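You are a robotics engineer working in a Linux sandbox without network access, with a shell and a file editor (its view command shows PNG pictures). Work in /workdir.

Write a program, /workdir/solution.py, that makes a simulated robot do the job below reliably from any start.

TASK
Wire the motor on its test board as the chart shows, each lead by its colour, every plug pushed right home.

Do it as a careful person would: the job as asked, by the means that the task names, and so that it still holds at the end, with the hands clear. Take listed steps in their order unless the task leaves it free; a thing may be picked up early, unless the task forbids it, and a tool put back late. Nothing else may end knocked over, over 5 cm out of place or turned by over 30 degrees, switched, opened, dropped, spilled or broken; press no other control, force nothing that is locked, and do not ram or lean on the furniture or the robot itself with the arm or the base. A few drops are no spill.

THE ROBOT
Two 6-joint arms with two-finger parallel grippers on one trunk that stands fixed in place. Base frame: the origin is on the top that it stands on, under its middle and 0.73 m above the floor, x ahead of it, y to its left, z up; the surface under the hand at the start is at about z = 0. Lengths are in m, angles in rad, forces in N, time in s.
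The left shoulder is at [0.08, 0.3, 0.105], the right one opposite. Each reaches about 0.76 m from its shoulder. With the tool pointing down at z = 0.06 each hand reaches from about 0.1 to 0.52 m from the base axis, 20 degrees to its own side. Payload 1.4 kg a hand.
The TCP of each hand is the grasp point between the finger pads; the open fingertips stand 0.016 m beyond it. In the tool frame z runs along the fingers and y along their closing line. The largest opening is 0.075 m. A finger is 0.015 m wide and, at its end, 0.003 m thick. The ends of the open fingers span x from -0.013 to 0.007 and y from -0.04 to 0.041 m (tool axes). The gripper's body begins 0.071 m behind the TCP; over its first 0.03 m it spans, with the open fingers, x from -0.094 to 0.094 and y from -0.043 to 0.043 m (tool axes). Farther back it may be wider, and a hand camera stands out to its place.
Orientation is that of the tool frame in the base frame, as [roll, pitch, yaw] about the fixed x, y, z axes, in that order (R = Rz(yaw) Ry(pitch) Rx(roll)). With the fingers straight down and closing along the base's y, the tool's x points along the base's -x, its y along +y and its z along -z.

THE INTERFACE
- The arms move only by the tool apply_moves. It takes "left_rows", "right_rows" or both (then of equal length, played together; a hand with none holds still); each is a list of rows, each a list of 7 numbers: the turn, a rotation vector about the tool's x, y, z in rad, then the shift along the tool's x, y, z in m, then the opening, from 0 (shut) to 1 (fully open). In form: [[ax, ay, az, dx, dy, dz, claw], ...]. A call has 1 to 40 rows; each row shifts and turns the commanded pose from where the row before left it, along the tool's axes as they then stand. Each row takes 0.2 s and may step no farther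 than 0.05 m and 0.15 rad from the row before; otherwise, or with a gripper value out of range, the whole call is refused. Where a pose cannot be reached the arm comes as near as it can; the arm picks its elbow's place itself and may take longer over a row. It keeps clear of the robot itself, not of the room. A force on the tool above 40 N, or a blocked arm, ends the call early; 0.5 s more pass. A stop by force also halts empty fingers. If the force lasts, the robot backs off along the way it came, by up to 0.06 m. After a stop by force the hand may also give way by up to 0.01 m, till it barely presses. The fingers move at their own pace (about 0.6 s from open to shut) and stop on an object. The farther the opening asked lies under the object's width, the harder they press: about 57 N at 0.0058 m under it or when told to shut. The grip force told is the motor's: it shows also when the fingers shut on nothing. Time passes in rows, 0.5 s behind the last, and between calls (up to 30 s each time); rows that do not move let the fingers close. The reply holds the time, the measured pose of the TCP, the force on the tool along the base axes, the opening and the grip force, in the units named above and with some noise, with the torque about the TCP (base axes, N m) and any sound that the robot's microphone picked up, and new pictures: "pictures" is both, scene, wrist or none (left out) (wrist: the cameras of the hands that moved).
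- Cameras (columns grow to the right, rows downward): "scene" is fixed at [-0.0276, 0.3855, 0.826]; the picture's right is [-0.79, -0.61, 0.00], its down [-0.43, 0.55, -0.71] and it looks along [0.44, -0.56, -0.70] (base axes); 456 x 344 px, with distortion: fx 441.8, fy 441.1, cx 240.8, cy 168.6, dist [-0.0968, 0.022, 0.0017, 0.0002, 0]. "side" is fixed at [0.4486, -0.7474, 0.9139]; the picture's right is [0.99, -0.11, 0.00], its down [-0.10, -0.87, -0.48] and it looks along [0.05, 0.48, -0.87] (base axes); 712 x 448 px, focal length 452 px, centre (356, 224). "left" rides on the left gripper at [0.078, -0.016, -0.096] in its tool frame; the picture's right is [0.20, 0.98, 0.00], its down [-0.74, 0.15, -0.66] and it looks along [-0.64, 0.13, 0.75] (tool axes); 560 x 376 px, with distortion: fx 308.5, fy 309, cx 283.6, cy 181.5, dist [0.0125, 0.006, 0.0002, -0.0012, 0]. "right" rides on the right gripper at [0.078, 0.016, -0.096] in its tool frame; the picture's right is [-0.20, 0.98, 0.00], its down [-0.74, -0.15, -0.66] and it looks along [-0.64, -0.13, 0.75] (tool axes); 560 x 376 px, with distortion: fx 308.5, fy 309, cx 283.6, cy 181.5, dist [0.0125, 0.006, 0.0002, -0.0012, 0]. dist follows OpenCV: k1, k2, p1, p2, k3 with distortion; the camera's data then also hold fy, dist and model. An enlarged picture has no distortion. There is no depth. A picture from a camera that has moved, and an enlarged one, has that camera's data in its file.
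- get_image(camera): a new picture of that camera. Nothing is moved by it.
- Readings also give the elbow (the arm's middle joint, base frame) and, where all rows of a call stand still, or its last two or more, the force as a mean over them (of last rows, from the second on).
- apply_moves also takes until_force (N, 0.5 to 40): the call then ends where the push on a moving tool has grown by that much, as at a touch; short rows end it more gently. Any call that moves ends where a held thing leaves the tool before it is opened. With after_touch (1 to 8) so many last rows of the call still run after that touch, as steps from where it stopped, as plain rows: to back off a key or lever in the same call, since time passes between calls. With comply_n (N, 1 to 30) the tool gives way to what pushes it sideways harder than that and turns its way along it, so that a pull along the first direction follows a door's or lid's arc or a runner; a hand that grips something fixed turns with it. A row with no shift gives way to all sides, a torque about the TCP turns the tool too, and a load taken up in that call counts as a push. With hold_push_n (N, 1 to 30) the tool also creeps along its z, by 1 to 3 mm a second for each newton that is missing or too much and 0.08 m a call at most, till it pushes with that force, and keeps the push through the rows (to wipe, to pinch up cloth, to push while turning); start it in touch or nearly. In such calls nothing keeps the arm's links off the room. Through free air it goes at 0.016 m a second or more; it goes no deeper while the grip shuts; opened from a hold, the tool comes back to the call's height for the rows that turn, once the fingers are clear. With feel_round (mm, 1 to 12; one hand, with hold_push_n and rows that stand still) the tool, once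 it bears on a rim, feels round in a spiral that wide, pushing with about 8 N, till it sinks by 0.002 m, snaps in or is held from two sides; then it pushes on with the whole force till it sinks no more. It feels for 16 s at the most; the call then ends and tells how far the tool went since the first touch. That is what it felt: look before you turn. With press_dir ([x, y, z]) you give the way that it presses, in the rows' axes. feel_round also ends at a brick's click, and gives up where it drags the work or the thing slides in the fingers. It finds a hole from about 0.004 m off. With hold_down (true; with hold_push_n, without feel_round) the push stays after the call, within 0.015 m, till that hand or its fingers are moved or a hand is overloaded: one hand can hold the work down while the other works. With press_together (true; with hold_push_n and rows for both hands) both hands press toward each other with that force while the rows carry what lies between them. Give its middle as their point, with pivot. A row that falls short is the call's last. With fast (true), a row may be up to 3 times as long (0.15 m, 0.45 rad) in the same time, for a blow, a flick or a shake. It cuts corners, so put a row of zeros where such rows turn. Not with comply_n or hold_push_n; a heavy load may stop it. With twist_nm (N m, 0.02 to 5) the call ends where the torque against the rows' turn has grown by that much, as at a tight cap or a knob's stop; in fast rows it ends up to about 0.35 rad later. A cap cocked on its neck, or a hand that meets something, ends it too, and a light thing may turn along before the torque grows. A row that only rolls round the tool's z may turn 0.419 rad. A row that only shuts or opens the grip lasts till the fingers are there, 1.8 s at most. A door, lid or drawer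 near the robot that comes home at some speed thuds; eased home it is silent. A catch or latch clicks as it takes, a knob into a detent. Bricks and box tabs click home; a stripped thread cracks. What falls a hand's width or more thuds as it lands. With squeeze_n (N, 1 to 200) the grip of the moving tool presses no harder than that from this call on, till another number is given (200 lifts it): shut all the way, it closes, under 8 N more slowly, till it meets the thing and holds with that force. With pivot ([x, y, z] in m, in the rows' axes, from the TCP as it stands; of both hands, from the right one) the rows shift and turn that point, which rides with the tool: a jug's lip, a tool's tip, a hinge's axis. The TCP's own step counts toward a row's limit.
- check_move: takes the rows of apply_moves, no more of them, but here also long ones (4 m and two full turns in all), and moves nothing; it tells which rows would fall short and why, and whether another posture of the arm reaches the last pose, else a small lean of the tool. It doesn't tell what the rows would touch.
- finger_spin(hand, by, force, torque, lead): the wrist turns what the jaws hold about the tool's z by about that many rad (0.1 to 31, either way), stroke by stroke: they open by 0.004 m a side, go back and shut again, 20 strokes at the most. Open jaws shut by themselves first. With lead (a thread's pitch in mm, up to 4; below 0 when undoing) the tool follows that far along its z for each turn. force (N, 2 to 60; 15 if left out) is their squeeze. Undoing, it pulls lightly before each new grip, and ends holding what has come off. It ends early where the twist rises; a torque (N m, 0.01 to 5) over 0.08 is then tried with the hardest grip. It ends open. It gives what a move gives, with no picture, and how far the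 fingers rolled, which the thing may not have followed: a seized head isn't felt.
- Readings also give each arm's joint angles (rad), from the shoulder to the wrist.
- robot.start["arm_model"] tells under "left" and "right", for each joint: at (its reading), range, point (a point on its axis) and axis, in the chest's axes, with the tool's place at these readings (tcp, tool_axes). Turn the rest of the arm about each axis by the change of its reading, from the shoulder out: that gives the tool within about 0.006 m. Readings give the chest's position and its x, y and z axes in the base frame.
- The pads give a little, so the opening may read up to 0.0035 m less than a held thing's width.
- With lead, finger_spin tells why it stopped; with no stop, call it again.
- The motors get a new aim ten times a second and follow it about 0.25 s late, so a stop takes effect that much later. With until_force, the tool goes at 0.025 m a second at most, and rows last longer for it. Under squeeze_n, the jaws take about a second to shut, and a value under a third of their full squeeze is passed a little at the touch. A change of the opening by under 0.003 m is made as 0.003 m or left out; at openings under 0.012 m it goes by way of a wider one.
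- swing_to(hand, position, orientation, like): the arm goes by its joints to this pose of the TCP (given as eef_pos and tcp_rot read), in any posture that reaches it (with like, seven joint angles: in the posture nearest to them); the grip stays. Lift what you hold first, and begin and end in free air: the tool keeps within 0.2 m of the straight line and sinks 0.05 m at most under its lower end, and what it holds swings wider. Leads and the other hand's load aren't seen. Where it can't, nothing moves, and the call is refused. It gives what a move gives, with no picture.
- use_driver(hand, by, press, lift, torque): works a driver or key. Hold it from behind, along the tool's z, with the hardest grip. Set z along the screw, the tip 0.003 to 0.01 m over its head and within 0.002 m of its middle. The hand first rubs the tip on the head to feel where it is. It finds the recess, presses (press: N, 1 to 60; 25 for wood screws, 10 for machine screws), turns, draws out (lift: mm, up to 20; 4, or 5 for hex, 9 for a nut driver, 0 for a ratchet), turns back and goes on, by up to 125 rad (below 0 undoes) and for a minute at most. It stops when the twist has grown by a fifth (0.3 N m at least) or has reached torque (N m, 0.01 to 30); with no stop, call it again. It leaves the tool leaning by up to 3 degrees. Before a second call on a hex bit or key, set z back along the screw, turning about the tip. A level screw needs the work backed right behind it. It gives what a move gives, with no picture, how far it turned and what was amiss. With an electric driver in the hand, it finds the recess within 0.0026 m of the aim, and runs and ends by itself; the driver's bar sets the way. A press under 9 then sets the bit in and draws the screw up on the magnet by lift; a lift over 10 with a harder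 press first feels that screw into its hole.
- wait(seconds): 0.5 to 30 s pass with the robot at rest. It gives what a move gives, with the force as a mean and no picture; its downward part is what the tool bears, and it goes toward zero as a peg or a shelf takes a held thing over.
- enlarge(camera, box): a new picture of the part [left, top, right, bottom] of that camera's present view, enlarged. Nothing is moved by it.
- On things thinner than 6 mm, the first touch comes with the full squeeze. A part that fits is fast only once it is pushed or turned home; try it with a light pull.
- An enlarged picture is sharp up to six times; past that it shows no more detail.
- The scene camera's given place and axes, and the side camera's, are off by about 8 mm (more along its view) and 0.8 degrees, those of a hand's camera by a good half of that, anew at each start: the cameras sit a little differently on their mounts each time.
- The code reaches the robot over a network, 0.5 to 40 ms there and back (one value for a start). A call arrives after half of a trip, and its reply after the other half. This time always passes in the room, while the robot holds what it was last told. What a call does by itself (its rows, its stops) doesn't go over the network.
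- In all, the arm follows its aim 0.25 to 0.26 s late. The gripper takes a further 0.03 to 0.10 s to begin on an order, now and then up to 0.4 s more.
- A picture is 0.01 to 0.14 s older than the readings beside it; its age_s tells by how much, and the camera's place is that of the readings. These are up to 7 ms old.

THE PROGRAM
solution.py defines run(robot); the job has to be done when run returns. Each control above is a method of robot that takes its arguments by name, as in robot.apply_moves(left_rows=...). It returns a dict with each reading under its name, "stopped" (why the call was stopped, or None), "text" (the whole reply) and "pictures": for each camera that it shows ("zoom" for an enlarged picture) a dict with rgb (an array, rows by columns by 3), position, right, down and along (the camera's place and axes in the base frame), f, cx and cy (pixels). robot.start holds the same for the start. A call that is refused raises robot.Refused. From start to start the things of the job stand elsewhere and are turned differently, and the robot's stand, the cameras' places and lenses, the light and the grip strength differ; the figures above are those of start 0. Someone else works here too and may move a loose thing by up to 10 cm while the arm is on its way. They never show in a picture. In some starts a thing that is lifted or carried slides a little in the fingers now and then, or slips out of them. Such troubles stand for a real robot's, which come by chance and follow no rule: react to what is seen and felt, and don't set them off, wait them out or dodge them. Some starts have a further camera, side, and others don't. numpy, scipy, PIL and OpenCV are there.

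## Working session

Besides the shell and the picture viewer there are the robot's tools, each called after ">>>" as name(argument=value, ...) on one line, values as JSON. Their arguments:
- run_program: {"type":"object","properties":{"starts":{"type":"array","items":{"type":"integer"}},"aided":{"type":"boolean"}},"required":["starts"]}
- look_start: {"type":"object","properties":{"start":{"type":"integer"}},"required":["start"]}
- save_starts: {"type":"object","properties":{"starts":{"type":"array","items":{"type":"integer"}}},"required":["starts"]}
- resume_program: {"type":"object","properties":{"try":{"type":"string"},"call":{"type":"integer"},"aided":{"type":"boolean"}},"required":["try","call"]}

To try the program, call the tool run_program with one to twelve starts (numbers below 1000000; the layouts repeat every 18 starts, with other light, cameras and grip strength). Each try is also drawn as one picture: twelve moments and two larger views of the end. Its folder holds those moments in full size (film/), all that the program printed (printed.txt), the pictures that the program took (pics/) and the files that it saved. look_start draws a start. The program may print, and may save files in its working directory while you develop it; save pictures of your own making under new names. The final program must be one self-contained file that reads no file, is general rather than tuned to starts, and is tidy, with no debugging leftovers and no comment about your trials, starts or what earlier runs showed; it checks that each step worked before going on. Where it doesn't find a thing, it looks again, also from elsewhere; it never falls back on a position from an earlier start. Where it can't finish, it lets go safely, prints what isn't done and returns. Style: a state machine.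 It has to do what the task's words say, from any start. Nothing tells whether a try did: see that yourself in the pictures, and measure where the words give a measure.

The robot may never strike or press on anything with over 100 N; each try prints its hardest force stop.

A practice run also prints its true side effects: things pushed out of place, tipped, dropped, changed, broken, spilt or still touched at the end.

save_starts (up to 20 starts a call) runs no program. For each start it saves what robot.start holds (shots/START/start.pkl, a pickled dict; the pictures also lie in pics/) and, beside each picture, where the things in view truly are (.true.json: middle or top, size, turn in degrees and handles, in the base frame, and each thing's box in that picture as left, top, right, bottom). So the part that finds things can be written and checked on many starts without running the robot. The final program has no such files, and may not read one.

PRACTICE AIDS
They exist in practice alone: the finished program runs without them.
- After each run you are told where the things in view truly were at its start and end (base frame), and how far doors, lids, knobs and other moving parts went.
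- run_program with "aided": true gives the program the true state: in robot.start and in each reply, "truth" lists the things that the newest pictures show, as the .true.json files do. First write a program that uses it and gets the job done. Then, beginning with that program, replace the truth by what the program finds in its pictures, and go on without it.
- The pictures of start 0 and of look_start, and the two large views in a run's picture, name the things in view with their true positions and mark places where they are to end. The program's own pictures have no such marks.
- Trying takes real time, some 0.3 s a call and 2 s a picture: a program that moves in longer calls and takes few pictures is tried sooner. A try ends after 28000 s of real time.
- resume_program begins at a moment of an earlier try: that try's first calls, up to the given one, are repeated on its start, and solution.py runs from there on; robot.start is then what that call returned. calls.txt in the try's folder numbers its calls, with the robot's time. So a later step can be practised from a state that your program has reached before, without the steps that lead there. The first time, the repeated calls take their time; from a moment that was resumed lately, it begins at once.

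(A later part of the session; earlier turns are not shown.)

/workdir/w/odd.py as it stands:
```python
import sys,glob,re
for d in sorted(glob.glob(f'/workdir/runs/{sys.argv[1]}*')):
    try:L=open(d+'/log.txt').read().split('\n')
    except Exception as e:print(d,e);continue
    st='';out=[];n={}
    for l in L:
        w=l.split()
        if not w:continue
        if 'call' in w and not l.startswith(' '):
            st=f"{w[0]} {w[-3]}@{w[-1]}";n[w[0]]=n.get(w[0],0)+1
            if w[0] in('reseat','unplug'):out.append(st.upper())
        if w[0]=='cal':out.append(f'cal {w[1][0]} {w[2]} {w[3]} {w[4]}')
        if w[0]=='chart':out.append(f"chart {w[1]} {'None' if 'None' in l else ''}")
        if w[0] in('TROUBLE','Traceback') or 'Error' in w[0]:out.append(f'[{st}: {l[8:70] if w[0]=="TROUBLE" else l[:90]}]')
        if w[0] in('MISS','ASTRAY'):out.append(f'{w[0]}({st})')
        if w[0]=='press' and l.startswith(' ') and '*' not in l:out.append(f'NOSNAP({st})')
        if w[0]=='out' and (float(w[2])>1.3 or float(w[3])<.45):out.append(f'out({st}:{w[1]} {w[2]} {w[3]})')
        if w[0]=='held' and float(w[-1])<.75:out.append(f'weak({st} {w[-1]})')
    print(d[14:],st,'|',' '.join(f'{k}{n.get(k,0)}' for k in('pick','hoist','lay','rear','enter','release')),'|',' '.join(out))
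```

```bash
cd /workdir; cat s/b_view.py s/c_board.py s/f_calib.py
```

```text
# ---------------------------------------------------------------- pictures
class View:
    """One picture with its lens data and the camera's pose T (x right, y down, z along the view)."""

    def __init__(self, picture):
        self.rgb = self.whole = np.asarray(picture['rgb']).astype(np.float32)
        self.size = np.array(self.rgb.shape[1::-1])
        self.f = np.array([picture['f'], picture.get('fy', picture['f'])])
        self.centre = np.array([picture['cx'], picture['cy']])
        self.dist = np.array(picture.get('dist', np.zeros(5)), float)
        axes = np.c_[picture['right'], picture['down'], picture['along']]
        self.T = frame(Rot.from_matrix(axes).as_matrix(), picture['position'])

    def project(self, P):
        """Pixels of points that are given in the camera's axes; far outside for those not ahead of it."""
        n = P[..., :2] / np.maximum(P[..., 2:], 1e-3)
        x, y = np.moveaxis(np.clip(n, -1.5, 1.5), -1, 0)
        r, (k1, k2, p1, p2, k3) = x * x + y * y, self.dist
        g = 1 + r * (k1 + r * (k2 + r * k3))
        bent = np.stack([x * g + 2 * p1 * x * y + p2 * (r + 2 * x * x), y * g + p1 * (r + 2 * y * y) + 2 * p2 * x * y], -1)
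        return np.where(P[..., 2:] > .01, self.centre + self.f * bent, -1e3)

    def pixels(self, P):
        return self.project(ap(inv(self.T), P))

    def rays(self, uv):
        lens = np.array([[self.f[0], 0, self.centre[0]], [0, self.f[1], self.centre[1]], [0, 0, 1]])
        flat_points = cv2.undistortPoints(np.reshape(uv, (-1, 1, 2)).astype(float), lens, self.dist)[:, 0]
        return unit(np.c_[flat_points, np.ones(len(flat_points))]) @ self.T[:3, :3].T

    def hide(self, groups):
        """Blank what lies behind groups of balls (place in the camera's axes and radius)."""
        mask = np.zeros(self.rgb.shape[:2], np.uint8)
        for balls in groups:
            rim = balls[:, None, :3] + balls[:, None, 3:] * np.array([heading(a) for a in np.arange(8) * np.pi / 4])
            cv2.fillConvexPoly(mask, cv2.convexHull(self.project(rim[rim[..., 2] > .01]).astype(np.int32)), 1)
        self.rgb = np.where(mask[..., None] > 0, np.float32(np.nan), self.whole)

    def holds(self, uv, margin=0):
        return ((uv >= margin) & (uv <= self.size - 1 - margin)).all(-1)

    def sample(self, uv, image=None):
        """Colours at a two-dimensional array of pixels; NaN outside the picture."""
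        uv = uv.astype(np.float32)
        return cv2.remap(self.rgb if image is None else image, uv[..., 0], uv[..., 1], cv2.INTER_LINEAR,
                         borderMode=cv2.BORDER_CONSTANT, borderValue=(np.nan,) * 4)


def grid(x0, x1, y0, y1, step, z):
    X, Y = np.meshgrid(np.arange(x0, x1, step), np.arange(y0, y1, step))
    return np.stack([X, Y, np.full_like(X, z)], -1)


# hue and its width in degrees, and the range over which the colour's strength comes to count
TINTS = dict(red=(-3, 14, .35, .6), brown=(-38, 16, .12, .24), blue=(128, 16, .3, .5), green=(-138, 16, .52, .76),
             gold=(-70, 22, .08, .18), yellow=(-85, 18, .6, 1.), wood=(-25, 22, .2, .35))


def likeness(rgb, colour):
    """How much each pixel looks like a colour, from 0 to 1."""
    rgb = np.nan_to_num(rgb)
    c, bright = np.log(rgb + 4), rgb.max(-1)
    a, b = c[..., 0] - c[..., 1] - .02, c[..., 2] - c[..., 1] + .06
    strength = np.hypot(a, b)
    if colour == 'white':
        return ramp(strength, .2, .1) * ramp(bright, 55, 85)
    hue, width, faint, full = TINTS[colour]
    like = ramp(np.abs(wrap(np.arctan2(b, a) - rad(hue))), rad(1.7 * width), rad(width)) * ramp(strength, faint, full)
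    if colour == 'brown':
        like *= ramp(strength, 1.1, .9)
    if colour == 'gold':
        like *= ramp(strength, .9, .7) * ramp(bright, 45, 90)
    return like.astype(np.float32)


# --------------------------------------------------------------- the board
# Its own axes: x from the supply block to the capacitor's block, y from the sockets to the motor.
TOP, DISC = .05, .008
SOCKETS = dict(L=(-.1090, .0097), N=(-.1090, -.0354), PE=(-.1090, -.0805), U1=(-.0377, -.0354), U2=(-.0377, -.0805),
               E=(.0069, -.0805), Z1=(.0516, -.0354), Z2=(.0516, -.0805), C1=(.1258, -.0354), C2=(.1258, -.0805))
BLOCKS = [(-.1561, -.0863, -.1054, .0449), (-.0608, .0742, -.1054, .0047), (.0977, .1544, -.1054, .0047)]
PLATE, MAINS = (-.165, .165, -.115, .115), (-.146, -.097, .062, .102)
HOLES = np.array([(x, y, TOP) for x, y in SOCKETS.values()])


def inside(P, box, margin=0.):
    return (P[..., 0] > box[0] - margin) & (P[..., 0] < box[1] + margin) & (P[..., 1] > box[2] - margin) & (P[..., 1] < box[3] + margin)


def search_board(view, step=.004):
    """The board's rough pose from its white blocks, yellow box and dark plate, and how well they match."""
    G = grid(-.15, .95, -.8, .8, step, TOP)
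    top = view.sample(view.pixels(G), cv2.GaussianBlur(view.rgb, (0, 0), .7))
    bright = np.nan_to_num(top).min(-1)
    maps = [(likeness(top, 'white') * ramp(bright, 70, 130)).astype(np.float32), likeness(top, 'yellow'), likeness(top, 'wood')]
    T = grid(-.22, .2201, -.22, .2201, step, 0)
    best = (0, None)
    for yaw in rad(np.arange(0, 360, 4)):
        P = T @ rotv(UP * yaw)
        blocks = sum(inside(P, b) for b in BLOCKS) > 0
        rim = ~blocks & (sum(inside(P, b, .03) for b in BLOCKS) > 0)
        box, plate = inside(P, MAINS), inside(P, PLATE) & ~blocks
        masks = blocks / blocks.sum() - rim / rim.sum(), .4 * box / box.sum(), .6 * plate / plate.sum() - .6 * blocks / blocks.sum()
        score = sum(cv2.filter2D(m, -1, k.astype(np.float32), borderType=cv2.BORDER_CONSTANT) for m, k in zip(maps, masks))
        i = np.unravel_index(score.argmax(), score.shape)
        if score[i] > best[0]:
            best = (score[i], flat(*G[i][:2], yaw))
    return best


def find_discs(view, CB, step=.0015):
    """Socket discs (dark in blue on a white block) near the board as expected, in the board's plane."""
    G = grid(-.24, .24, -.2, .12, step, TOP)
    top = view.sample(view.project(ap(CB, G)))
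    blue = np.nan_to_num(top[..., 2])
    K = grid(-.012, .0121, -.012, .0121, step, 0)
    r, angle = np.hypot(K[..., 0], K[..., 1]), np.arctan2(K[..., 1], K[..., 0])

    def mean(mask):
        return cv2.filter2D(blue, -1, (mask / mask.sum()).astype(np.float32))

    sectors = [np.cos(angle - k * np.pi / 3) > .86 for k in range(6)]
    within = np.max([mean((r > .003) & (r < .0062) & s) for s in sectors], 0)
    around = np.sort([mean((r > .0095) & (r < .012) & s) for s in sectors], 0)[1]
    score = cv2.GaussianBlur((around - within) / (around + within + 20), (0, 0), 1.)
    peaks = (score == ndi.maximum_filter(score, 11)) & (score > .14)
    order = np.argsort(-score[peaks])[:16]
    return G[peaks][order], cv2.blur(likeness(top, 'yellow'), (7, 7))[peaks][order] > .3


def match_discs(view, CB, slack):
    """Correct the board's pose before the camera by the discs seen; `slack` is how far off it may be."""
    found, yellow = find_discs(view, CB)
    seen, holes = found[:, :2] @ [1, 1j], HOLES[:, :2] @ [1, 1j]
    alike = np.array([name in ('PE', 'E') for name in SOCKETS])[:, None] == yellow
    pairs, best = np.argwhere(alike), (2.2, None)
    for n, (a, i) in enumerate(pairs):
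        for b, j in pairs[n + 1:]:
            if a == b or i == j or abs(seen[i] - holes[a]) > 1.5 * slack:
                continue
            turn = (seen[j] - seen[i]) / (holes[b] - holes[a])
            if abs(turn - 1) > 4 * slack:
                continue
            miss = np.where(alike, np.abs((seen[i] + turn * (holes - holes[a]))[:, None] - seen), 1)
            score = np.clip(1 - (miss.min(1) / .012) ** 2, 0, 1).sum() - .5 * (abs(seen[i] - holes[a]) / slack) ** 2
            if score > best[0]:
                best = (score, miss)
    if best[1] is None:
        return None
    used = best[1].min(1) < .012
    rays = unit(ap(CB, found[best[1].argmin(1)[used]]))

    def misses(x):
        P = ap(twist(x) @ CB, HOLES[used])
        return np.r_[np.cross(rays, P).ravel() / .001, x / (slack * np.array([.4, .4, .4, 1.6, 1.6, 1.6]))]

    return twist(least_squares(misses, np.zeros(6), loss='soft_l1', x_scale=.01).x) @ CB


def board_edges():
    """Points on the rims of discs and blocks, their normals toward the white side, and their socket or -1."""
    rows = []
    for k, hole in enumerate(HOLES):
        rows += [(hole + DISC * heading(a), heading(a), k) for a in np.arange(20) * np.pi / 10]
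    for x0, x1, y0, y1 in BLOCKS:
        corners = np.array([(x0, y0, TOP), (x1, y0, TOP), (x1, y1, TOP), (x0, y1, TOP)]) - .0009 * UP
        for p, q in zip(corners, np.roll(corners, -1, 0)):
            count = int(np.linalg.norm(q - p) / .008)
            rows += [(p + (q - p) * (i + .5) / count, np.cross(UP, unit(q - p)), -1) for i in range(count)]
    return [np.array(column) for column in zip(*rows)]


EDGE, EDGE_NORMAL, EDGE_SOCKET = board_edges()


def steepest(profiles, places, width):
    """Where each profile rises most steeply, and its values on both sides of that place."""
    step, count = places[1] - places[0], len(places)
    w = max(1, int(round(width / step)))
    slope = ndi.gaussian_filter1d(profiles, .6 * w, axis=1, order=1)
    i, n = slope[:, w + 1:-w - 1].argmax(1) + w + 1, np.arange(len(profiles))
    a, b, c = slope[n, i - 1], slope[n, i], slope[n, i + 1]
    where = places[i] + step * np.clip(.5 * (a - c) / np.minimum(a - 2 * b + c, -1e-6), -1, 1)
    return where, profiles[n, np.maximum(i - 2 * w, 0)], profiles[n, np.minimum(i + 2 * w, count - 1)]


def trace_edges(view, CB, reach):
    """How far each rim point lies off along its normal in the picture, and whether it is seen."""
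    places = np.linspace(-reach - .0012, reach + .0012, 41)
    blue = view.sample(view.project(ap(CB, EDGE[:, None] + EDGE_NORMAL[:, None] * places[:, None])))[..., 2]
    seen = np.isfinite(blue).all(1)
    off, dark, light = steepest(np.nan_to_num(blue), places, .0008)
    contrast = (light - dark) / (light + dark + 10)
    seen &= contrast > np.where(EDGE_SOCKET >= 0, .2, .08)
    if seen.any():
        seen &= light > .5 * np.percentile(light[seen], 70)
    return off, seen


def fit_edges(view, CB, spread, reaches=(.004, .003, .002, .0015)):
    """Refine the board's pose before the camera; returns it, its covariance, and how much of each disc's rim agrees."""
    prior, firm = CB, np.diag(1 / (spread * np.array([1, 1, 1, 4, 4, 4])) ** 2)
    for reach in reaches:
        off, seen = trace_edges(view, CB, reach)
        rays = ap(CB, EDGE + EDGE_NORMAL * off[:, None])[seen]
        for _ in range(5):
            P = ap(CB, EDGE[seen])
            planes = unit(np.cross(rays, np.cross(UP, EDGE_NORMAL[seen]) @ CB[:3, :3].T))
            miss, J = (P * planes).sum(1), np.c_[planes, np.cross(P, planes)]
            noise = np.maximum(.6 * P[:, 2] / view.f[0], .0002)
            weight = np.where(EDGE_SOCKET[seen] >= 0, 1, .3) / noise ** 2 / (1 + (miss / (noise * reach / .001)) ** 2) ** 2
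            moved = CB @ inv(prior)
            pull = firm @ np.r_[moved[:3, 3], logr(moved[:3, :3])]
            covariance = np.linalg.inv(J.T @ (J * weight[:, None]) + firm)
            CB = twist(-covariance @ (J.T @ (weight * miss) + pull)) @ CB
    agreeing = EDGE_SOCKET[seen][np.abs(miss) < 1.5 * noise]
    return CB, covariance, np.bincount(agreeing[agreeing >= 0], minlength=len(HOLES)) / 20


# ------------------------------------------------------------- calibration
def find_fingertips(views, mount, gap):
    """Pixels of the two fingertips: they stay dark in all views while the background changes. None if unclear."""
    bright = cv2.GaussianBlur(np.percentile([view.whole.max(-1) for view in views], 85, axis=0), (0, 0), .7)
    tips = []
    for side in (-1, 1):
        ends = (FINGERTIP + [(0, gap / 2, 0), (-.005, gap / 2 + .004, -.03)]) * [1, side, 1]
        (u, v), (_, low) = views[0].project(ap(inv(mount), ends)).astype(int)
        corner = np.maximum([u - 35, v - 28], 0)
        patch = bright[corner[1]:low + 6, corner[0]:u + 35]
        dark, light = np.percentile(patch[-12:], 15), np.median(patch[:6])
        labels = ndi.label(patch < min((dark + light) / 2, 1.5 * dark + 15))[0]
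        if light < 1.5 * dark or not labels[-1].any():
            return None
        rows, columns = np.nonzero(labels == np.bincount(labels[-1][labels[-1] > 0]).argmax())
        if rows.min() < 2:
            return None
        tips.append(corner + [columns[rows <= rows.min() + 2].mean(), rows.min() - .5])
    return np.array(tips)


def calibrate(arm, sights, B, firmness):
    """Fit the joints' offsets, the links' sag, the camera's seat and the board's pose to the sights of the board."""
    views = [view for _, view, _, _ in sights]
    tips = find_fingertips(views, arm.given_mount, FULL_GAP) if len(sights) > 4 else None
    spread = np.r_[.02, .01, .013, .045, .035, .045, .0003, .0005, .0005, .002, .005, .001, [.004] * 3, [.009] * 3, firmness, firmness, 3 * firmness]
    jitter = np.diag(np.array([.0006] * 3 + [.002] * 3) ** 2)
    whiten = [np.linalg.inv(np.linalg.cholesky(4 * covariance + jitter)) for _, _, _, covariance in sights]

    def misses(x):
        arm.offset, arm.sag, arm.mount = x[:6], SAG + x[6:12], arm.given_mount @ twist(x[12:18])
        out = []
        for (read, _, CB, _), W in zip(sights, whiten):
            D = inv(arm.pose(read + arm.error(read + arm.offset)) @ arm.mount) @ B @ flat(*x[18:]) @ inv(CB)
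            out.append(W @ np.r_[D[:3, 3], logr(D[:3, :3])])
        if tips is not None:
            ends = (FINGERTIP + [0, FULL_GAP / 2, 0]) * [(1, -1, 1), (1, 1, 1)]
            out.append((views[0].project(ap(inv(arm.mount), ends)) - tips).ravel() / .8)
        out = np.concatenate(out)
        return np.r_[out / (1 + (out / 4) ** 2) ** .25, x / spread]

    x = least_squares(misses, np.zeros(21), x_scale=spread, ftol=1e-4).x
    return B @ flat(*x[18:]), np.sqrt(np.mean(misses(x)[:6 * len(sights)] ** 2)), tips is not None


# --------------------------------------------------------------- the chart
COLOURS = ('brown', 'blue', 'green', 'red', 'white')
DOTS = np.c_[1.231 * HOLES[:, 0], .207 + 1.05 * HOLES[:, 1], np.zeros(len(HOLES))]


def chart_marks():
    """Points of the chart's face by what is printed there: dots, the legend's patches and bare paper."""
    ring = np.array([heading(a) for a in rad([-135, -45])])
    patches = [(u + du, .055, 0) for u in (-.16, -.08, 0, .08) for du in (-.033, .033)]
    paper = [(u, v, 0) for u in (-.203, .206) for v in (.02, .09, .15, .22)] + [(u, .077, 0) for u in np.arange(-.18, .19, .06)]
    return DOTS, np.array(patches), np.r_[paper, (DOTS[:, None] + .016 * ring).reshape(-1, 3)]


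def search_chart(views, B):
    """The pose of the chart, which stands behind the board, and how well it matches."""
    maps = []
    for view in views:
        rgb = cv2.GaussianBlur(view.rgb, (0, 0), .8)
        level = np.nanpercentile(rgb.min(-1), 95)
        vivid = np.ptp(np.log(rgb + 8), axis=-1)
        paper = ramp(rgb.min(-1) / level, .45, .7) * ramp(vivid, .35, .2)
        near_paper = cv2.blur(np.nan_to_num(paper), (25, 25)) > .25
        maps.append([ramp(rgb.max(-1) / level, .6, .35) * near_paper, ramp(vivid, .35, .6) * near_paper, paper])
    best = np.array([0, .17, 0])
    for steps, counts in (((.008, .008, .04), (16, 10, 8)), ((.002, .002, .008), (5, 5, 5))):
        guesses = best + (np.indices(2 * np.array(counts) + 1).reshape(3, -1).T - counts) * steps
        cos, sin = np.cos(guesses[:, 2:]), np.sin(guesses[:, 2:])
        score = 0
        for k, marks in enumerate(chart_marks()):
            x, y, z = ap(CHART_FACE, marks).T
            P = ap(B, np.stack([guesses[:, :1] + cos * x - sin * y, guesses[:, 1:2] + sin * x + cos * y, 0 * cos + z], -1))
            values = np.array([view.sample(view.pixels(P), m[k].astype(np.float32)) for view, m in zip(views, maps)])
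            score = score + (np.nansum(values, 0) / (np.isfinite(values).sum(0) + .1)).mean(1) / 3
        best = guesses[score.argmax()]
    return score.max(), B @ flat(*best)


def read_chart(views, C):
    """For each colour the two sockets that its line joins on the chart; None if that is not plain to see."""
    around = np.array([(r * heading(a) + s * heading(a + np.pi / 2)) for a in np.arange(4) * np.pi / 2
                       for s in np.linspace(-.005, .005, 9) for r in (.012, .015, .018)])
    P = ap(C @ CHART_FACE, DOTS[:, None] + around)
    evidence = np.zeros((len(DOTS), 4))
    for view in views:
        rgb = view.sample(view.pixels(P))
        lines = [likeness(rgb, colour).reshape(len(DOTS), -1, 3).mean(2).max(1) for colour in COLOURS[:4]]
        evidence = np.maximum(evidence, np.transpose(lines))
    wiring, left = {}, list(SOCKETS)
    for k, colour in enumerate(COLOURS[:4]):
        order = np.argsort(-evidence[:, k])
        wiring[colour] = [list(SOCKETS)[i] for i in order[:2]]
        if evidence[order[1], k] < evidence[order[2], k] + .25 or not set(wiring[colour]) <= set(left):
            return None
        left = [name for name in left if name not in wiring[colour]]
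    return {**wiring, 'white': left}
```

```bash
cd /workdir; cat s/g_plugs.py
```

```text
# --------------------------------------------------------------- the plugs
# The plug's side, from the pin's tip to the cable: how far back, and the radius there.
PROFILE = np.array([(0, 1), (2.5, 1.9), (16.8, 1.9), (16.8, 5.5), (17.3, 6), (44.7, 6), (46.8, 4.5), (46.8, 3.8), (54.8, 2.6)]) / 1000
PIN_RADIUS, PIN_LENGTH, BODY_RADIUS, MIDDLE = .002, .0168, .006, .0315


def spots(along, across, outline=0):
    return np.array([(a, b, 0, outline) for a in along for b in across]) / 1000


# What a plug looks like: which of the colour maps is meant, marks as plug_points takes them, and a weight.
OWN, FILLED, GOLD = range(3)
LOOSE_PATTERN = [(FILLED, spots([20, 24, 28, 32, 36, 40, 43], [-4, 0, 4]), 1.), (OWN, spots([50, 53, 57, 61], [0]), .4), (GOLD, spots([3, 6, 9], [0]), .4)]
FLANKS = [[(OWN, spots([21, 28, 35, 42], [8.5 * side]), -.3), (OWN, spots([12, 14], [4.5 * side], 4.5), -.3),
           (OWN, spots([51, 55], [5.5 * side], -3), -.2)] for side in (-1, 1)]
PAST_A_TWIN = [[(OWN, spots([21, 28, 35, 42], [22 * side]), -.6), (OWN, spots([0, 62], [6.5 * side]), -.4)] for side in (-1, 1)]
HELD_PATTERN = [(OWN, spots([20, 23, 26, 32], [-4.5, 0, 4.5]), 1.), (GOLD, spots([-3, -6], [0]), -.7), (GOLD, spots([2, 5, 8], [0]), .3),
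                (OWN, spots([17.5], [-3, 3], 4), .4), (OWN, spots([15], [-4, 4], 4.5), -.5), (OWN, spots([20, 23, 26], [-7.5, 7.5]), -.5)]


class Plug:
    """A plug by its pin's tip and its direction toward that tip."""

    def __init__(self, tip, axis, score=0.):
        self.tip, self.axis, self.score = np.asarray(tip, float), unit(axis), score

    def at(self, back):
        return self.tip - np.multiply.outer(back, self.axis)

    def moved(self, T):
        return Plug(ap(T, self.tip), self.axis @ T[:3, :3].T, self.score)


def plug_points(tip, axis, marks):
    """Points of plugs seen from the origin. A mark is: back from the tip, across the view, toward the camera, toward the tip's outline."""
    across = unit(np.cross(axis, tip))[..., None, :]
    tip, axis = tip[..., None, :], axis[..., None, :]
    middle = tip - marks[:, :1] * axis
    away = np.sign((middle * axis).sum(-1, keepdims=True))
    return middle + marks[:, 1:2] * across + (marks[:, 2:3] + away * marks[:, 3:]) * np.cross(axis, across)


def plug_edges(profile=PROFILE):
    """Marks on the plug's outline and ridges, each with a second one a little way along its edge."""
    tip, nose, root, front, shoulder, taper, rear, cone, end = profile
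    pairs = []
    for a, b, count in ((nose, root, 5), (shoulder, taper, 14), (cone, end, 4)):
        pairs += [[(*(a + (t + dt) * (b - a)) * [1, side], 0, 0) for dt in (0, .02)] for t in np.linspace(.12, .85, count) for side in (-1, 1)]
    for (s, r), angles in ((front, (22, 35, 45, 55, 62, 118, 125, 135, 145, 158)), (tip, (60, 75, 90, 105, 120))):
        pairs += [[(s, r * np.cos(a), 0, r * np.sin(a)) for a in rad([b, b + 3])] for b in angles]
    for (s, r), angles in ((taper, range(45, 136, 15)), (rear, range(45, 136, 15)), (end, (65, 90, 115))):
        pairs += [[(s, r * np.cos(a), r * np.sin(a), 0) for a in rad([b, b + 3])] for b in angles]
    return np.swapaxes(pairs, 0, 1)


def colour_maps(rgb, colour, blur):
    """Where a picture has a plug's own colour, the same with the glint along its body filled in, and where it is gold."""
    own, gold = (cv2.GaussianBlur(likeness(rgb, name), (0, 0), blur) for name in (colour, 'gold'))
    return [own, own if colour == 'white' else cv2.morphologyEx(own, cv2.MORPH_CLOSE, cv2.getStructuringElement(cv2.MORPH_ELLIPSE, (7, 7))), gold]


def match_plugs(view, maps, guesses, pattern):
    """How well the colours of a picture bear out each of many plugs, given in the camera's axes."""
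    tips, axes = np.reshape(guesses.tip, (-1, 3)), np.reshape(guesses.axis, (-1, 3))
    return sum(weight * np.nan_to_num(view.sample(view.project(plug_points(tips, axes, marks)), maps[which])).mean(1)
               for which, marks, weight in pattern)


def match_loose(view, maps, guesses):
    """The same for loose plugs. These are free on both flanks, or touch the lead's other plug with one."""
    own, left, right, past_left, past_right = (match_plugs(view, maps, guesses, pattern) for pattern in (LOOSE_PATTERN, *FLANKS, *PAST_A_TWIN))
    return own + np.maximum(left + right, np.maximum(2 * left + past_right, 2 * right + past_left) - .2)


def find_loose(view, colour, supports, screens):
    """Plugs of a colour that seem to lie level on the table or the `supports` and not behind the `screens`; the best first."""
    maps, eye = colour_maps(view.rgb, colour, .7), view.T[:3, 3]
    depths = np.array([cv2.distanceTransform((maps[which] > .5).astype(np.uint8), cv2.DIST_L2, 5) for which in (OWN, FILLED)])
    ridges = depths * ((depths >= 2.5) & (depths > ndi.maximum_filter(depths, (1, 5, 5)) - .7))
    depth = np.where(ridges[0] > 0, *ridges)
    rows, columns = np.nonzero(depth)
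    if not len(rows):
        return []
    rays = view.rays(np.c_[columns, rows])
    girth = depth[rows, columns] / view.f[0] * eye[2] / np.maximum(-rays[:, 2], 1e-3) * (rays @ view.T[:3, 2]) ** 1.5 / BODY_RADIUS
    kept = np.flatnonzero((girth > .55) & (girth < 2.5) & (rays[:, 2] < -.2))
    kept = kept[::1 + len(kept) // 500]
    hits = cast(eye, rays[kept], np.r_[supports, screens])
    plain = (distances(screens, hits) > .002) & (np.linalg.norm(hits - eye, axis=1) < .7)
    middles, kept = (hits + rays[kept] * BODY_RADIUS / rays[kept, 2:])[plain], kept[plain]
    seams = middles[girth[kept] > 1.4][::2]
    middles = np.concatenate([middles, *(seams + BODY_RADIUS * heading(a) for a in np.arange(6) * np.pi / 3)])
    if not len(middles):
        return []

    def match(middles, yaws):
        middles, yaws = np.repeat(middles, len(yaws), 0), np.tile(yaws, len(middles))
        axes = np.c_[np.cos(yaws), np.sin(yaws), 0 * yaws]
        guesses = Plug(middles + MIDDLE * axes, axes)
        guesses.score = match_loose(view, maps, guesses.moved(inv(view.T)))
        return guesses

    rough, plugs = match(middles[::1 + len(middles) // 900], rad(np.arange(0, 360, 10))), []
    free = rough.score > .7
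    while free.any() and len(plugs) < 5:
        i = np.argmax(rough.score * free)
        middle = rough.at(MIDDLE)[i]
        near = grid(-.006, .0061, -.002, .0021, .001, 0).reshape(-1, 3) @ rotv(UP * bearing(rough.axis[i])).T
        fine = match(middle + near, bearing(rough.axis[i]) + rad(np.arange(-8, 9, 2)))
        best = fine.score > fine.score.max() - .02
        plug = Plug(fine.tip[best].mean(0), fine.axis[best].mean(0), fine.score.max())
        if middle[0] > 0 and distances(supports, middle[None])[0] > .02:
            pin = match_plugs(view, maps, plug.moved(inv(view.T)), LOOSE_PATTERN[-1:])[0]
            plug.score += .22 * (ramp(pin, .08, .2) if colour == 'white' else 1)
        plugs.append(plug)
        free &= np.linalg.norm(np.cross(rough.at(MIDDLE) - middle, rough.axis[i]), axis=1) + \
            np.maximum(np.abs((rough.at(MIDDLE) - middle) @ rough.axis[i]) - .025, 0) > .008
    return sorted(plugs, key=lambda plug: -plug.score)


def trace_plug(view, images, plug, marks, reach):
    """Near each mark the edge that the images share: its pixel, its normal and how distinct it is."""
    uv, beside = (view.project(plug_points(plug.tip, plug.axis, m)) for m in marks)
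    normal = unit(beside - uv) @ [[0, 1], [-1, 0]]
    offsets = np.arange(-reach - 2, reach + 2, .5)
    slopes = [np.nan_to_num(np.linalg.norm(np.gradient(view.sample(uv[:, None] + normal[:, None] * offsets[:, None], image), axis=1), axis=2))
              for image in images]
    slope = np.sum(slopes, 0)
    shared = np.sqrt(np.minimum(slopes, .3)).mean(0) * (1 - .4 * (offsets / reach) ** 2) * (slope == ndi.maximum_filter1d(slope, 5, axis=1))
    near = shared[:, 3:-3].argmax(1)[:, None] + np.arange(7)
    mass = np.take_along_axis(slope, near, 1) ** 3 + 1e-12
    return uv + normal * ((mass * offsets[near]).sum(1) / mass.sum(1))[:, None], normal, ramp(shared.max(1), .15, .35)


def slide_plug(view, images, plug, marks):
    """The plug moved along its axis to where the images show the most of its edges."""
    tips = plug.at(np.arange(-.006, .006, .0002))
    uv, beside = (view.project(plug_points(tips, plug.axis + 0 * tips, m)) for m in marks)
    step = 1.5 * unit(beside - uv) @ [[0, 1], [-1, 0]]
    slopes = [np.linalg.norm(view.sample(uv + step, image) - view.sample(uv - step, image), axis=2) for image in images]
    return Plug(tips[np.sqrt(np.minimum(np.nan_to_num(slopes), 1.5)).mean((0, 2)).argmax()], plug.axis)


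def fit_plug(view, images, plug, marks, penalty, worth=None):
    """Fit a plug, in the camera's axes, to the edges of the images. Its score is the share of the marks that agree."""
    for k, reach in enumerate(view.f[0] / np.linalg.norm(plug.tip) * np.array([.003, .002, .0013, .0008, .0005])):
        if k == 1:
            plug = slide_plug(view, images, plug, marks)
        found, normal, weight = trace_plug(view, images, plug, marks, reach)

        def misses(x):
            guess = Plug(plug.tip + x[:3], plug.axis + x[3:])
            off = ((view.project(plug_points(guess.tip, guess.axis, marks[0])) - found) * normal).sum(1) / (.13 * reach)
            return np.r_[weight * np.sign(off) * np.sqrt(np.log1p(off ** 2)), penalty(guess), x[3:] @ plug.axis / .01]

        fit = least_squares(misses, np.zeros(6), x_scale=[.001] * 3 + [.02] * 3, method='lm', ftol=1e-3)
        plug = Plug(plug.tip + fit.x[:3], plug.axis + fit.x[3:])
    off = ((view.project(plug_points(plug.tip, plug.axis, marks[0])) - found) * normal).sum(1)
    plug.score = np.average(weight / (1 + (off / .6) ** 2), weights=worth) - .01 * np.sum(np.square(penalty(plug)))
    return plug


def edge_image(view):
    return np.sqrt(cv2.GaussianBlur(view.whole, (0, 0), .7) + 4)


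def fit_loose(view, colour, rough):
    """A loose plug's full pose from its outline in an enlarged picture; None if outline and colours do not bear it out."""
    def penalty(plug):
        plug = plug.moved(view.T)
        off = np.array([(plug.at(MIDDLE) - rough.at(MIDDLE))[2] / .003, plug.axis[2] / .06])
        return np.r_[1.5 * np.sign(off) * np.sqrt(np.log1p(off ** 2)), np.cross(plug.axis, rough.axis)[2] / .2]

    image, middle, fits = np.sqrt(cv2.GaussianBlur(view.rgb, (0, 0), .7) + 4), rough.at(MIDDLE), []
    ray, maps = unit(middle - view.T[:3, 3]), colour_maps(view.rgb, colour, 2)
    for pitch, nearer in ((0, 0), (0, .012), (.3, .006), (-.3, .006)):
        axis = unit(rough.axis + pitch * UP)
        plug = fit_plug(view, [image], Plug(middle - nearer * ray + MIDDLE * axis, axis).moved(inv(view.T)), plug_edges(), penalty)
        if plug.score > .42 and match_loose(view, maps, plug)[0] > 1.15:
            fits.append(plug.moved(view.T))
    return max((plug for plug in fits if np.linalg.norm(plug.at(MIDDLE) - middle) < .025), key=lambda plug: plug.score, default=None)


def fit_standing(view, colour, home):
    """How far a plug stands out of its socket, where it would be `home`, and how well the picture bears that out."""
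    home, marks = home.moved(inv(view.T)), plug_edges()
    image = np.sqrt(cv2.GaussianBlur(view.rgb, (0, 0), .7) + 4)

    def penalty(plug):
        return np.r_[np.cross(plug.tip - home.tip, home.axis) / .0003, np.cross(plug.axis, home.axis) / .008]

    plug = max((fit_plug(view, [image], Plug(home.at(out), home.axis), marks[:, marks[0, :, 0] > PIN_LENGTH - 1e-4], penalty)
                for out in (0, .004, .01)), key=lambda plug: plug.score)
    tint = match_plugs(view, colour_maps(view.rgb, colour, 2), plug, LOOSE_PATTERN[:1])[0]
    return (home.tip - plug.tip) @ home.axis, plug.score * ramp(tint, .2, .5)


GRIP_POINT = np.array([-.003, 0, .01])


def grip_angle(plug):
    """How far a held plug is turned from the fingers' line toward the camera."""
    return np.arctan2(plug.axis[0], plug.axis[2])


def find_held(views, mount, colour, expected, turns):
    """The plug between the fingers, in the tool's axes, from views of one and the same part of the camera's picture.

    It is looked for as `expected`, and turned from that by each of the `turns`."""
    view, images = views[0], [edge_image(view) for view in views]
    maps = np.mean([colour_maps(view.whole, colour, 2) for view in views], 0)
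    ahead, y, off = np.reshape(np.meshgrid(np.arange(.024, .05, .001), np.linspace(-.002, .002, 7), np.linspace(-.004, .004, 3)), (3, -1, 1))

    def penalty(plug):
        plug = plug.moved(mount)
        return [plug.at(.035)[1] / .0015, plug.axis[1] / .025, (np.cross(plug.tip - GRIP_POINT, plug.axis)[1] - .002) / .004,
                (grip_angle(plug) - grip_angle(expected)) / rad(20)]

    starts = [expected.moved(inv(mount))]
    for angle in grip_angle(expected) + np.array(turns):
        axis = np.array([np.sin(angle), 0, np.cos(angle)])
        guesses = Plug(GRIP_POINT + ahead * axis + y * [0, 1, 0] + off * np.cross([0, 1, 0], axis), axis + 0 * y).moved(inv(mount))
        starts.append(Plug(guesses.tip[match_plugs(view, maps, guesses, HELD_PATTERN).argmax()], guesses.axis[0]))
    fits, marks = [], plug_edges()
    back, across, _, outline = marks[0].T
    worth = np.select([back < .001, outline > 0, back < .035], [3, 2, 1], .2)
    fingertips = view.project(ap(inv(mount), (FINGERTIP + [0, .005, 0]) * [(1, -1, 1), (1, 1, 1)]))
    for plug in starts:
        uv = view.project(plug_points(plug.tip, plug.axis, marks[0]))
        free = (np.abs(across) < .0058) | (uv[:, 1] < np.interp(uv[:, 0], *fingertips.T) - 3)
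        behind_body = .9 * BODY_RADIUS / np.tan(np.arccos(unit(plug.tip) @ plug.axis))
        free &= (back < max(PIN_LENGTH - behind_body, .001)) | (back >= PIN_LENGTH - 1e-4)
        plug = fit_plug(view, images, plug, marks[:, free], penalty, worth[free])
        plug.score = .7 * plug.score + .3 * match_plugs(view, maps, plug, HELD_PATTERN)[0]
        fits.append(plug.moved(mount))
    DBG[:] = fits  #D
    return max(fits, key=lambda plug: plug.score)
DBG = []  #D
```

```bash
cd /workdir/w; python3 odd.py 054_start107 | fold -w 250; python3 odd.py 054_start38 | fold -w 250;  python3 odd.py 054_start42 | fold -w 250; grep -E " call [0-9]+$" ../runs/054_start107/log.txt | awk '{printf "%s:%s:%s@%s ", $1,$2,$3,$NF}' | sed 's/choose:[a-z]*:[A-Za-z0-9]*@[0-9]* //g' | fold -w 250
```

```text
054_start107 finish None@2329 | pick23 hoist9 lay8 rear21 enter19 release14 | cal l 9 0.87 True chart 0.84  [rear N@435: a move was stopped: stopped in row 5 (left hand): the held thi] ASTRAY(pick N@501) ASTRAY(pick N@501) [pick N@501: the fingers do
 not get down to the plug] ASTRAY(pick N@530) ASTRAY(pick N@530) [pick N@530: the fingers do not get down to the plug] UNPLUG N@548 ASTRAY(press U2@623) ASTRAY(press U2@623) ASTRAY(press U2@623) ASTRAY(press U2@623) NOSNAP(press U2@623) NOSNAP(press 
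U2@689) [pick N@770: a move was stopped: stopped in row 1 (left hand): the force on] [plan N@792: the blue plug is out of reach] MISS(enter PE@1137) [plan N@1615: the blue plug is out of reach] [plan N@1619: the blue plug is out of reach] [plan N@162
3: the blue plug is out of reach] UNPLUG N@1624 ASTRAY(press U2@1698) ASTRAY(press U2@1698) ASTRAY(press U2@1698) ASTRAY(press U2@1698) NOSNAP(press U2@1698) [aim U2@1741: the sockets are not seen] [rear N@1966: a move was stopped: stopped in row 4 (
left hand): the arm was ] ASTRAY(lay N@1972) ASTRAY(lay N@1972) out(inspect N@2110:PE 0.6 0.0) out(inspect None@2117:PE 0.6 0.0) out(inspect None@2117:U2 0.7 0.44) out(inspect None@2120:PE 0.5 0.0) out(inspect None@2123:E 10.8 0.0) out(inspect None@2
123:Z2 -0.1 0.42) out(inspect None@2128:E -2.5 0.0) [plan E@2143: the green plug is out of reach] [approach E@2150: the plug is not where it was] ASTRAY(pick E@2166) ASTRAY(pick E@2166) ASTRAY(pick E@2166) NOSNAP(press E@2244)
054_start38 finish None@1664 | pick16 hoist5 lay5 rear15 enter13 release11 | cal l 9 0.62 True chart 0.83  [approach N@460: the plug is not where it was] [approach N@473: the plug is not where it was] cal r 19 2.82 True [approach E@691: a place is ou
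t of reach] NOSNAP(press Z2@910) MISS(enter PE@1059) [pick Z2@1530: the fingers do not get down to the plug]
054_start42 finish None@1429 | pick15 hoist7 lay3 rear21 enter10 release10 | cal r 8 0.94 True chart 0.81  [rear C2@525: a move was stopped: stopped in row 4 (right hand): the held th] ASTRAY(pick N@935) ASTRAY(pick N@935) ASTRAY(pick N@935) ASTRAY(p
ick N@935) ASTRAY(pick N@935) ASTRAY(pick N@935) ASTRAY(pick N@935) ASTRAY(pick N@935) ASTRAY(pick N@935) ASTRAY(pick N@935) [pick N@935: the fingers do not get down to the plug]
find_board:None:call@0 read_chart:None:call@35 choose:None:call@38 seek:brown:U1@38 plan:brown:U1@50 approach:brown:U1@50 pick:brown:U1@54 rear:brown:U1@71 hoist:brown:U1@99 hover:brown:U1@126 aim:brown:U1@132 enter:brown:U1@137 press:brown:U1@143 re
lease:brown:U1@161 seek:brown:L@169 plan:brown:L@172 approach:brown:L@172 pick:brown:L@176 rear:brown:L@191 hover:brown:L@232 aim:brown:L@247 enter:brown:L@254 press:brown:L@258 release:brown:L@268 seek:blue:U2@276 plan:blue:U2@279 approach:blue:U2@2
79 pick:blue:U2@283 rear:blue:U2@296 hoist:blue:U2@318 hover:blue:U2@344 aim:blue:U2@350 enter:blue:U2@357 press:blue:U2@363 release:blue:U2@377 seek:blue:N@385 plan:blue:N@388 approach:blue:N@388 pick:blue:N@392 rear:blue:N@405 lay:blue:N@405 seek:b
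lue:N@413 plan:blue:N@416 approach:blue:N@416 pick:blue:N@420 rear:blue:N@435 drop:blue:N@456 locate:blue:N@460 seek:blue:N@463 plan:blue:N@466 approach:blue:N@466 pick:blue:N@470 rear:blue:N@485 lay:blue:N@485 seek:blue:N@494 plan:blue:N@497 approac
h:blue:N@497 pick:blue:N@501 seek:blue:N@523 plan:blue:N@526 approach:blue:N@526 pick:blue:N@530 unplug:blue:N@548 hoist:blue:U2@578 hover:blue:U2@602 aim:blue:U2@608 enter:blue:U2@617 press:blue:U2@623 hover:blue:U2@664 aim:blue:U2@670 enter:blue:U2
@683 press:blue:U2@689 hover:blue:U2@724 aim:blue:U2@730 enter:blue:U2@735 press:blue:U2@743 release:blue:U2@755 seek:blue:N@763 plan:blue:N@766 approach:blue:N@766 pick:blue:N@770 drop:blue:N@782 locate:blue:N@786 seek:blue:N@789 plan:blue:N@792 see
k:green:E@793 plan:green:E@796 approach:green:E@796 pick:green:E@800 rear:green:E@815 lay:green:E@815 seek:green:E@825 plan:green:E@828 approach:green:E@828 pick:green:E@832 rear:green:E@846 hoist:green:E@878 hover:green:E@903 aim:green:E@909 enter:g
reen:E@924 press:green:E@938 release:green:E@952 seek:green:PE@960 plan:green:PE@963 approach:green:PE@963 pick:green:PE@967 rear:green:PE@980 lay:green:PE@980 seek:green:PE@989 plan:green:PE@992 approach:green:PE@992 pick:green:PE@996 rear:green:PE@
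1011 hover:green:PE@1044 relay:green:PE@1044 hover:green:N@1044 aim:green:N@1058 enter:green:N@1063 press:green:N@1071 release:green:N@1081 move_over:green:N@1089 hover:green:PE@1119 aim:green:PE@1128 enter:green:PE@1137 aim:green:PE@1155 enter:green
:PE@1160 press:green:PE@1166 release:green:PE@1178 seek:red:C1@1186 plan:red:C1@1189 approach:red:C1@1189 pick:red:C1@1193 rear:red:C1@1211 hoist:red:C1@1236 hover:red:C1@1260 aim:red:C1@1266 enter:red:C1@1271 press:red:C1@1277 release:red:C1@1287 se
ek:red:Z1@1295 plan:red:Z1@1298 approach:red:Z1@1298 pick:red:Z1@1302 rear:red:Z1@1321 hover:red:Z1@1344 aim:red:Z1@1350 enter:red:Z1@1355 press:red:Z1@1363 release:red:Z1@1373 seek:white:C2@1381 plan:white:C2@1384 approach:white:C2@1384 pick:white:C
2@1388 rear:white:C2@1401 hoist:white:C2@1429 hover:white:C2@1452 aim:white:C2@1458 enter:white:C2@1467 press:white:C2@1473 release:white:C2@1483 seek:white:Z2@1491 plan:white:Z2@1494 approach:white:Z2@1494 pick:white:Z2@1498 rear:white:Z2@1511 lay:w
hite:Z2@1511 seek:white:Z2@1520 plan:white:Z2@1523 approach:white:Z2@1523 pick:white:Z2@1527 rear:white:Z2@1542 hover:white:Z2@1569 aim:white:Z2@1575 enter:white:Z2@1578 press:white:Z2@1588 release:white:Z2@1604 seek:blue:N@1612 plan:blue:N@1615 seek
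:blue:N@1616 plan:blue:N@1619 seek:blue:N@1620 plan:blue:N@1623 unplug:blue:N@1624 hoist:blue:U2@1652 hover:blue:U2@1679 aim:blue:U2@1685 enter:blue:U2@1694 press:blue:U2@1698 hover:blue:U2@1735 aim:blue:U2@1741 lay:blue:U2@1743 locate:blue:U2@1751 s
eek:blue:U2@1757 plan:blue:U2@1766 approach:blue:U2@1766 pick:blue:U2@1770 rear:blue:U2@1785 hoist:blue:U2@1785 rear:blue:U2@1812 hoist:blue:U2@1840 hover:blue:U2@1867 aim:blue:U2@1873 enter:blue:U2@1882 press:blue:U2@1888 release:blue:U2@1898 seek:b
lue:N@1906 plan:blue:N@1909 approach:blue:N@1909 pick:blue:N@1913 rear:blue:N@1928 lay:blue:N@1928 seek:blue:N@1946 plan:blue:N@1949 approach:blue:N@1949 pick:blue:N@1953 rear:blue:N@1966 lay:blue:N@1972 locate:blue:N@1991 seek:blue:N@1994 plan:blue:
N@1997 approach:blue:N@1997 pick:blue:N@2001 rear:blue:N@2018 hover:blue:N@2046 aim:blue:N@2065 enter:blue:N@2084 press:blue:N@2090 release:blue:N@2102 inspect:blue:N@2110 inspect:blue:None@2117 inspect:blue:None@2120 inspect:blue:None@2123 inspect:b
lue:None@2128 seek:green:E@2134 plan:green:E@2143 seek:green:E@2144 plan:green:E@2150 approach:green:E@2150 seek:green:E@2155 plan:green:E@2161 approach:green:E@2161 pick:green:E@2166 rear:green:E@2191 hover:green:E@2213 aim:green:E@2221 enter:green:
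E@2238 press:green:E@2244 hover:green:E@2277 aim:green:E@2283 enter:green:E@2286 press:green:E@2294 release:green:E@2312 inspect:green:E@2320 inspect:green:None@2324 inspect:green:None@2329 finish:green:None@2329 
```

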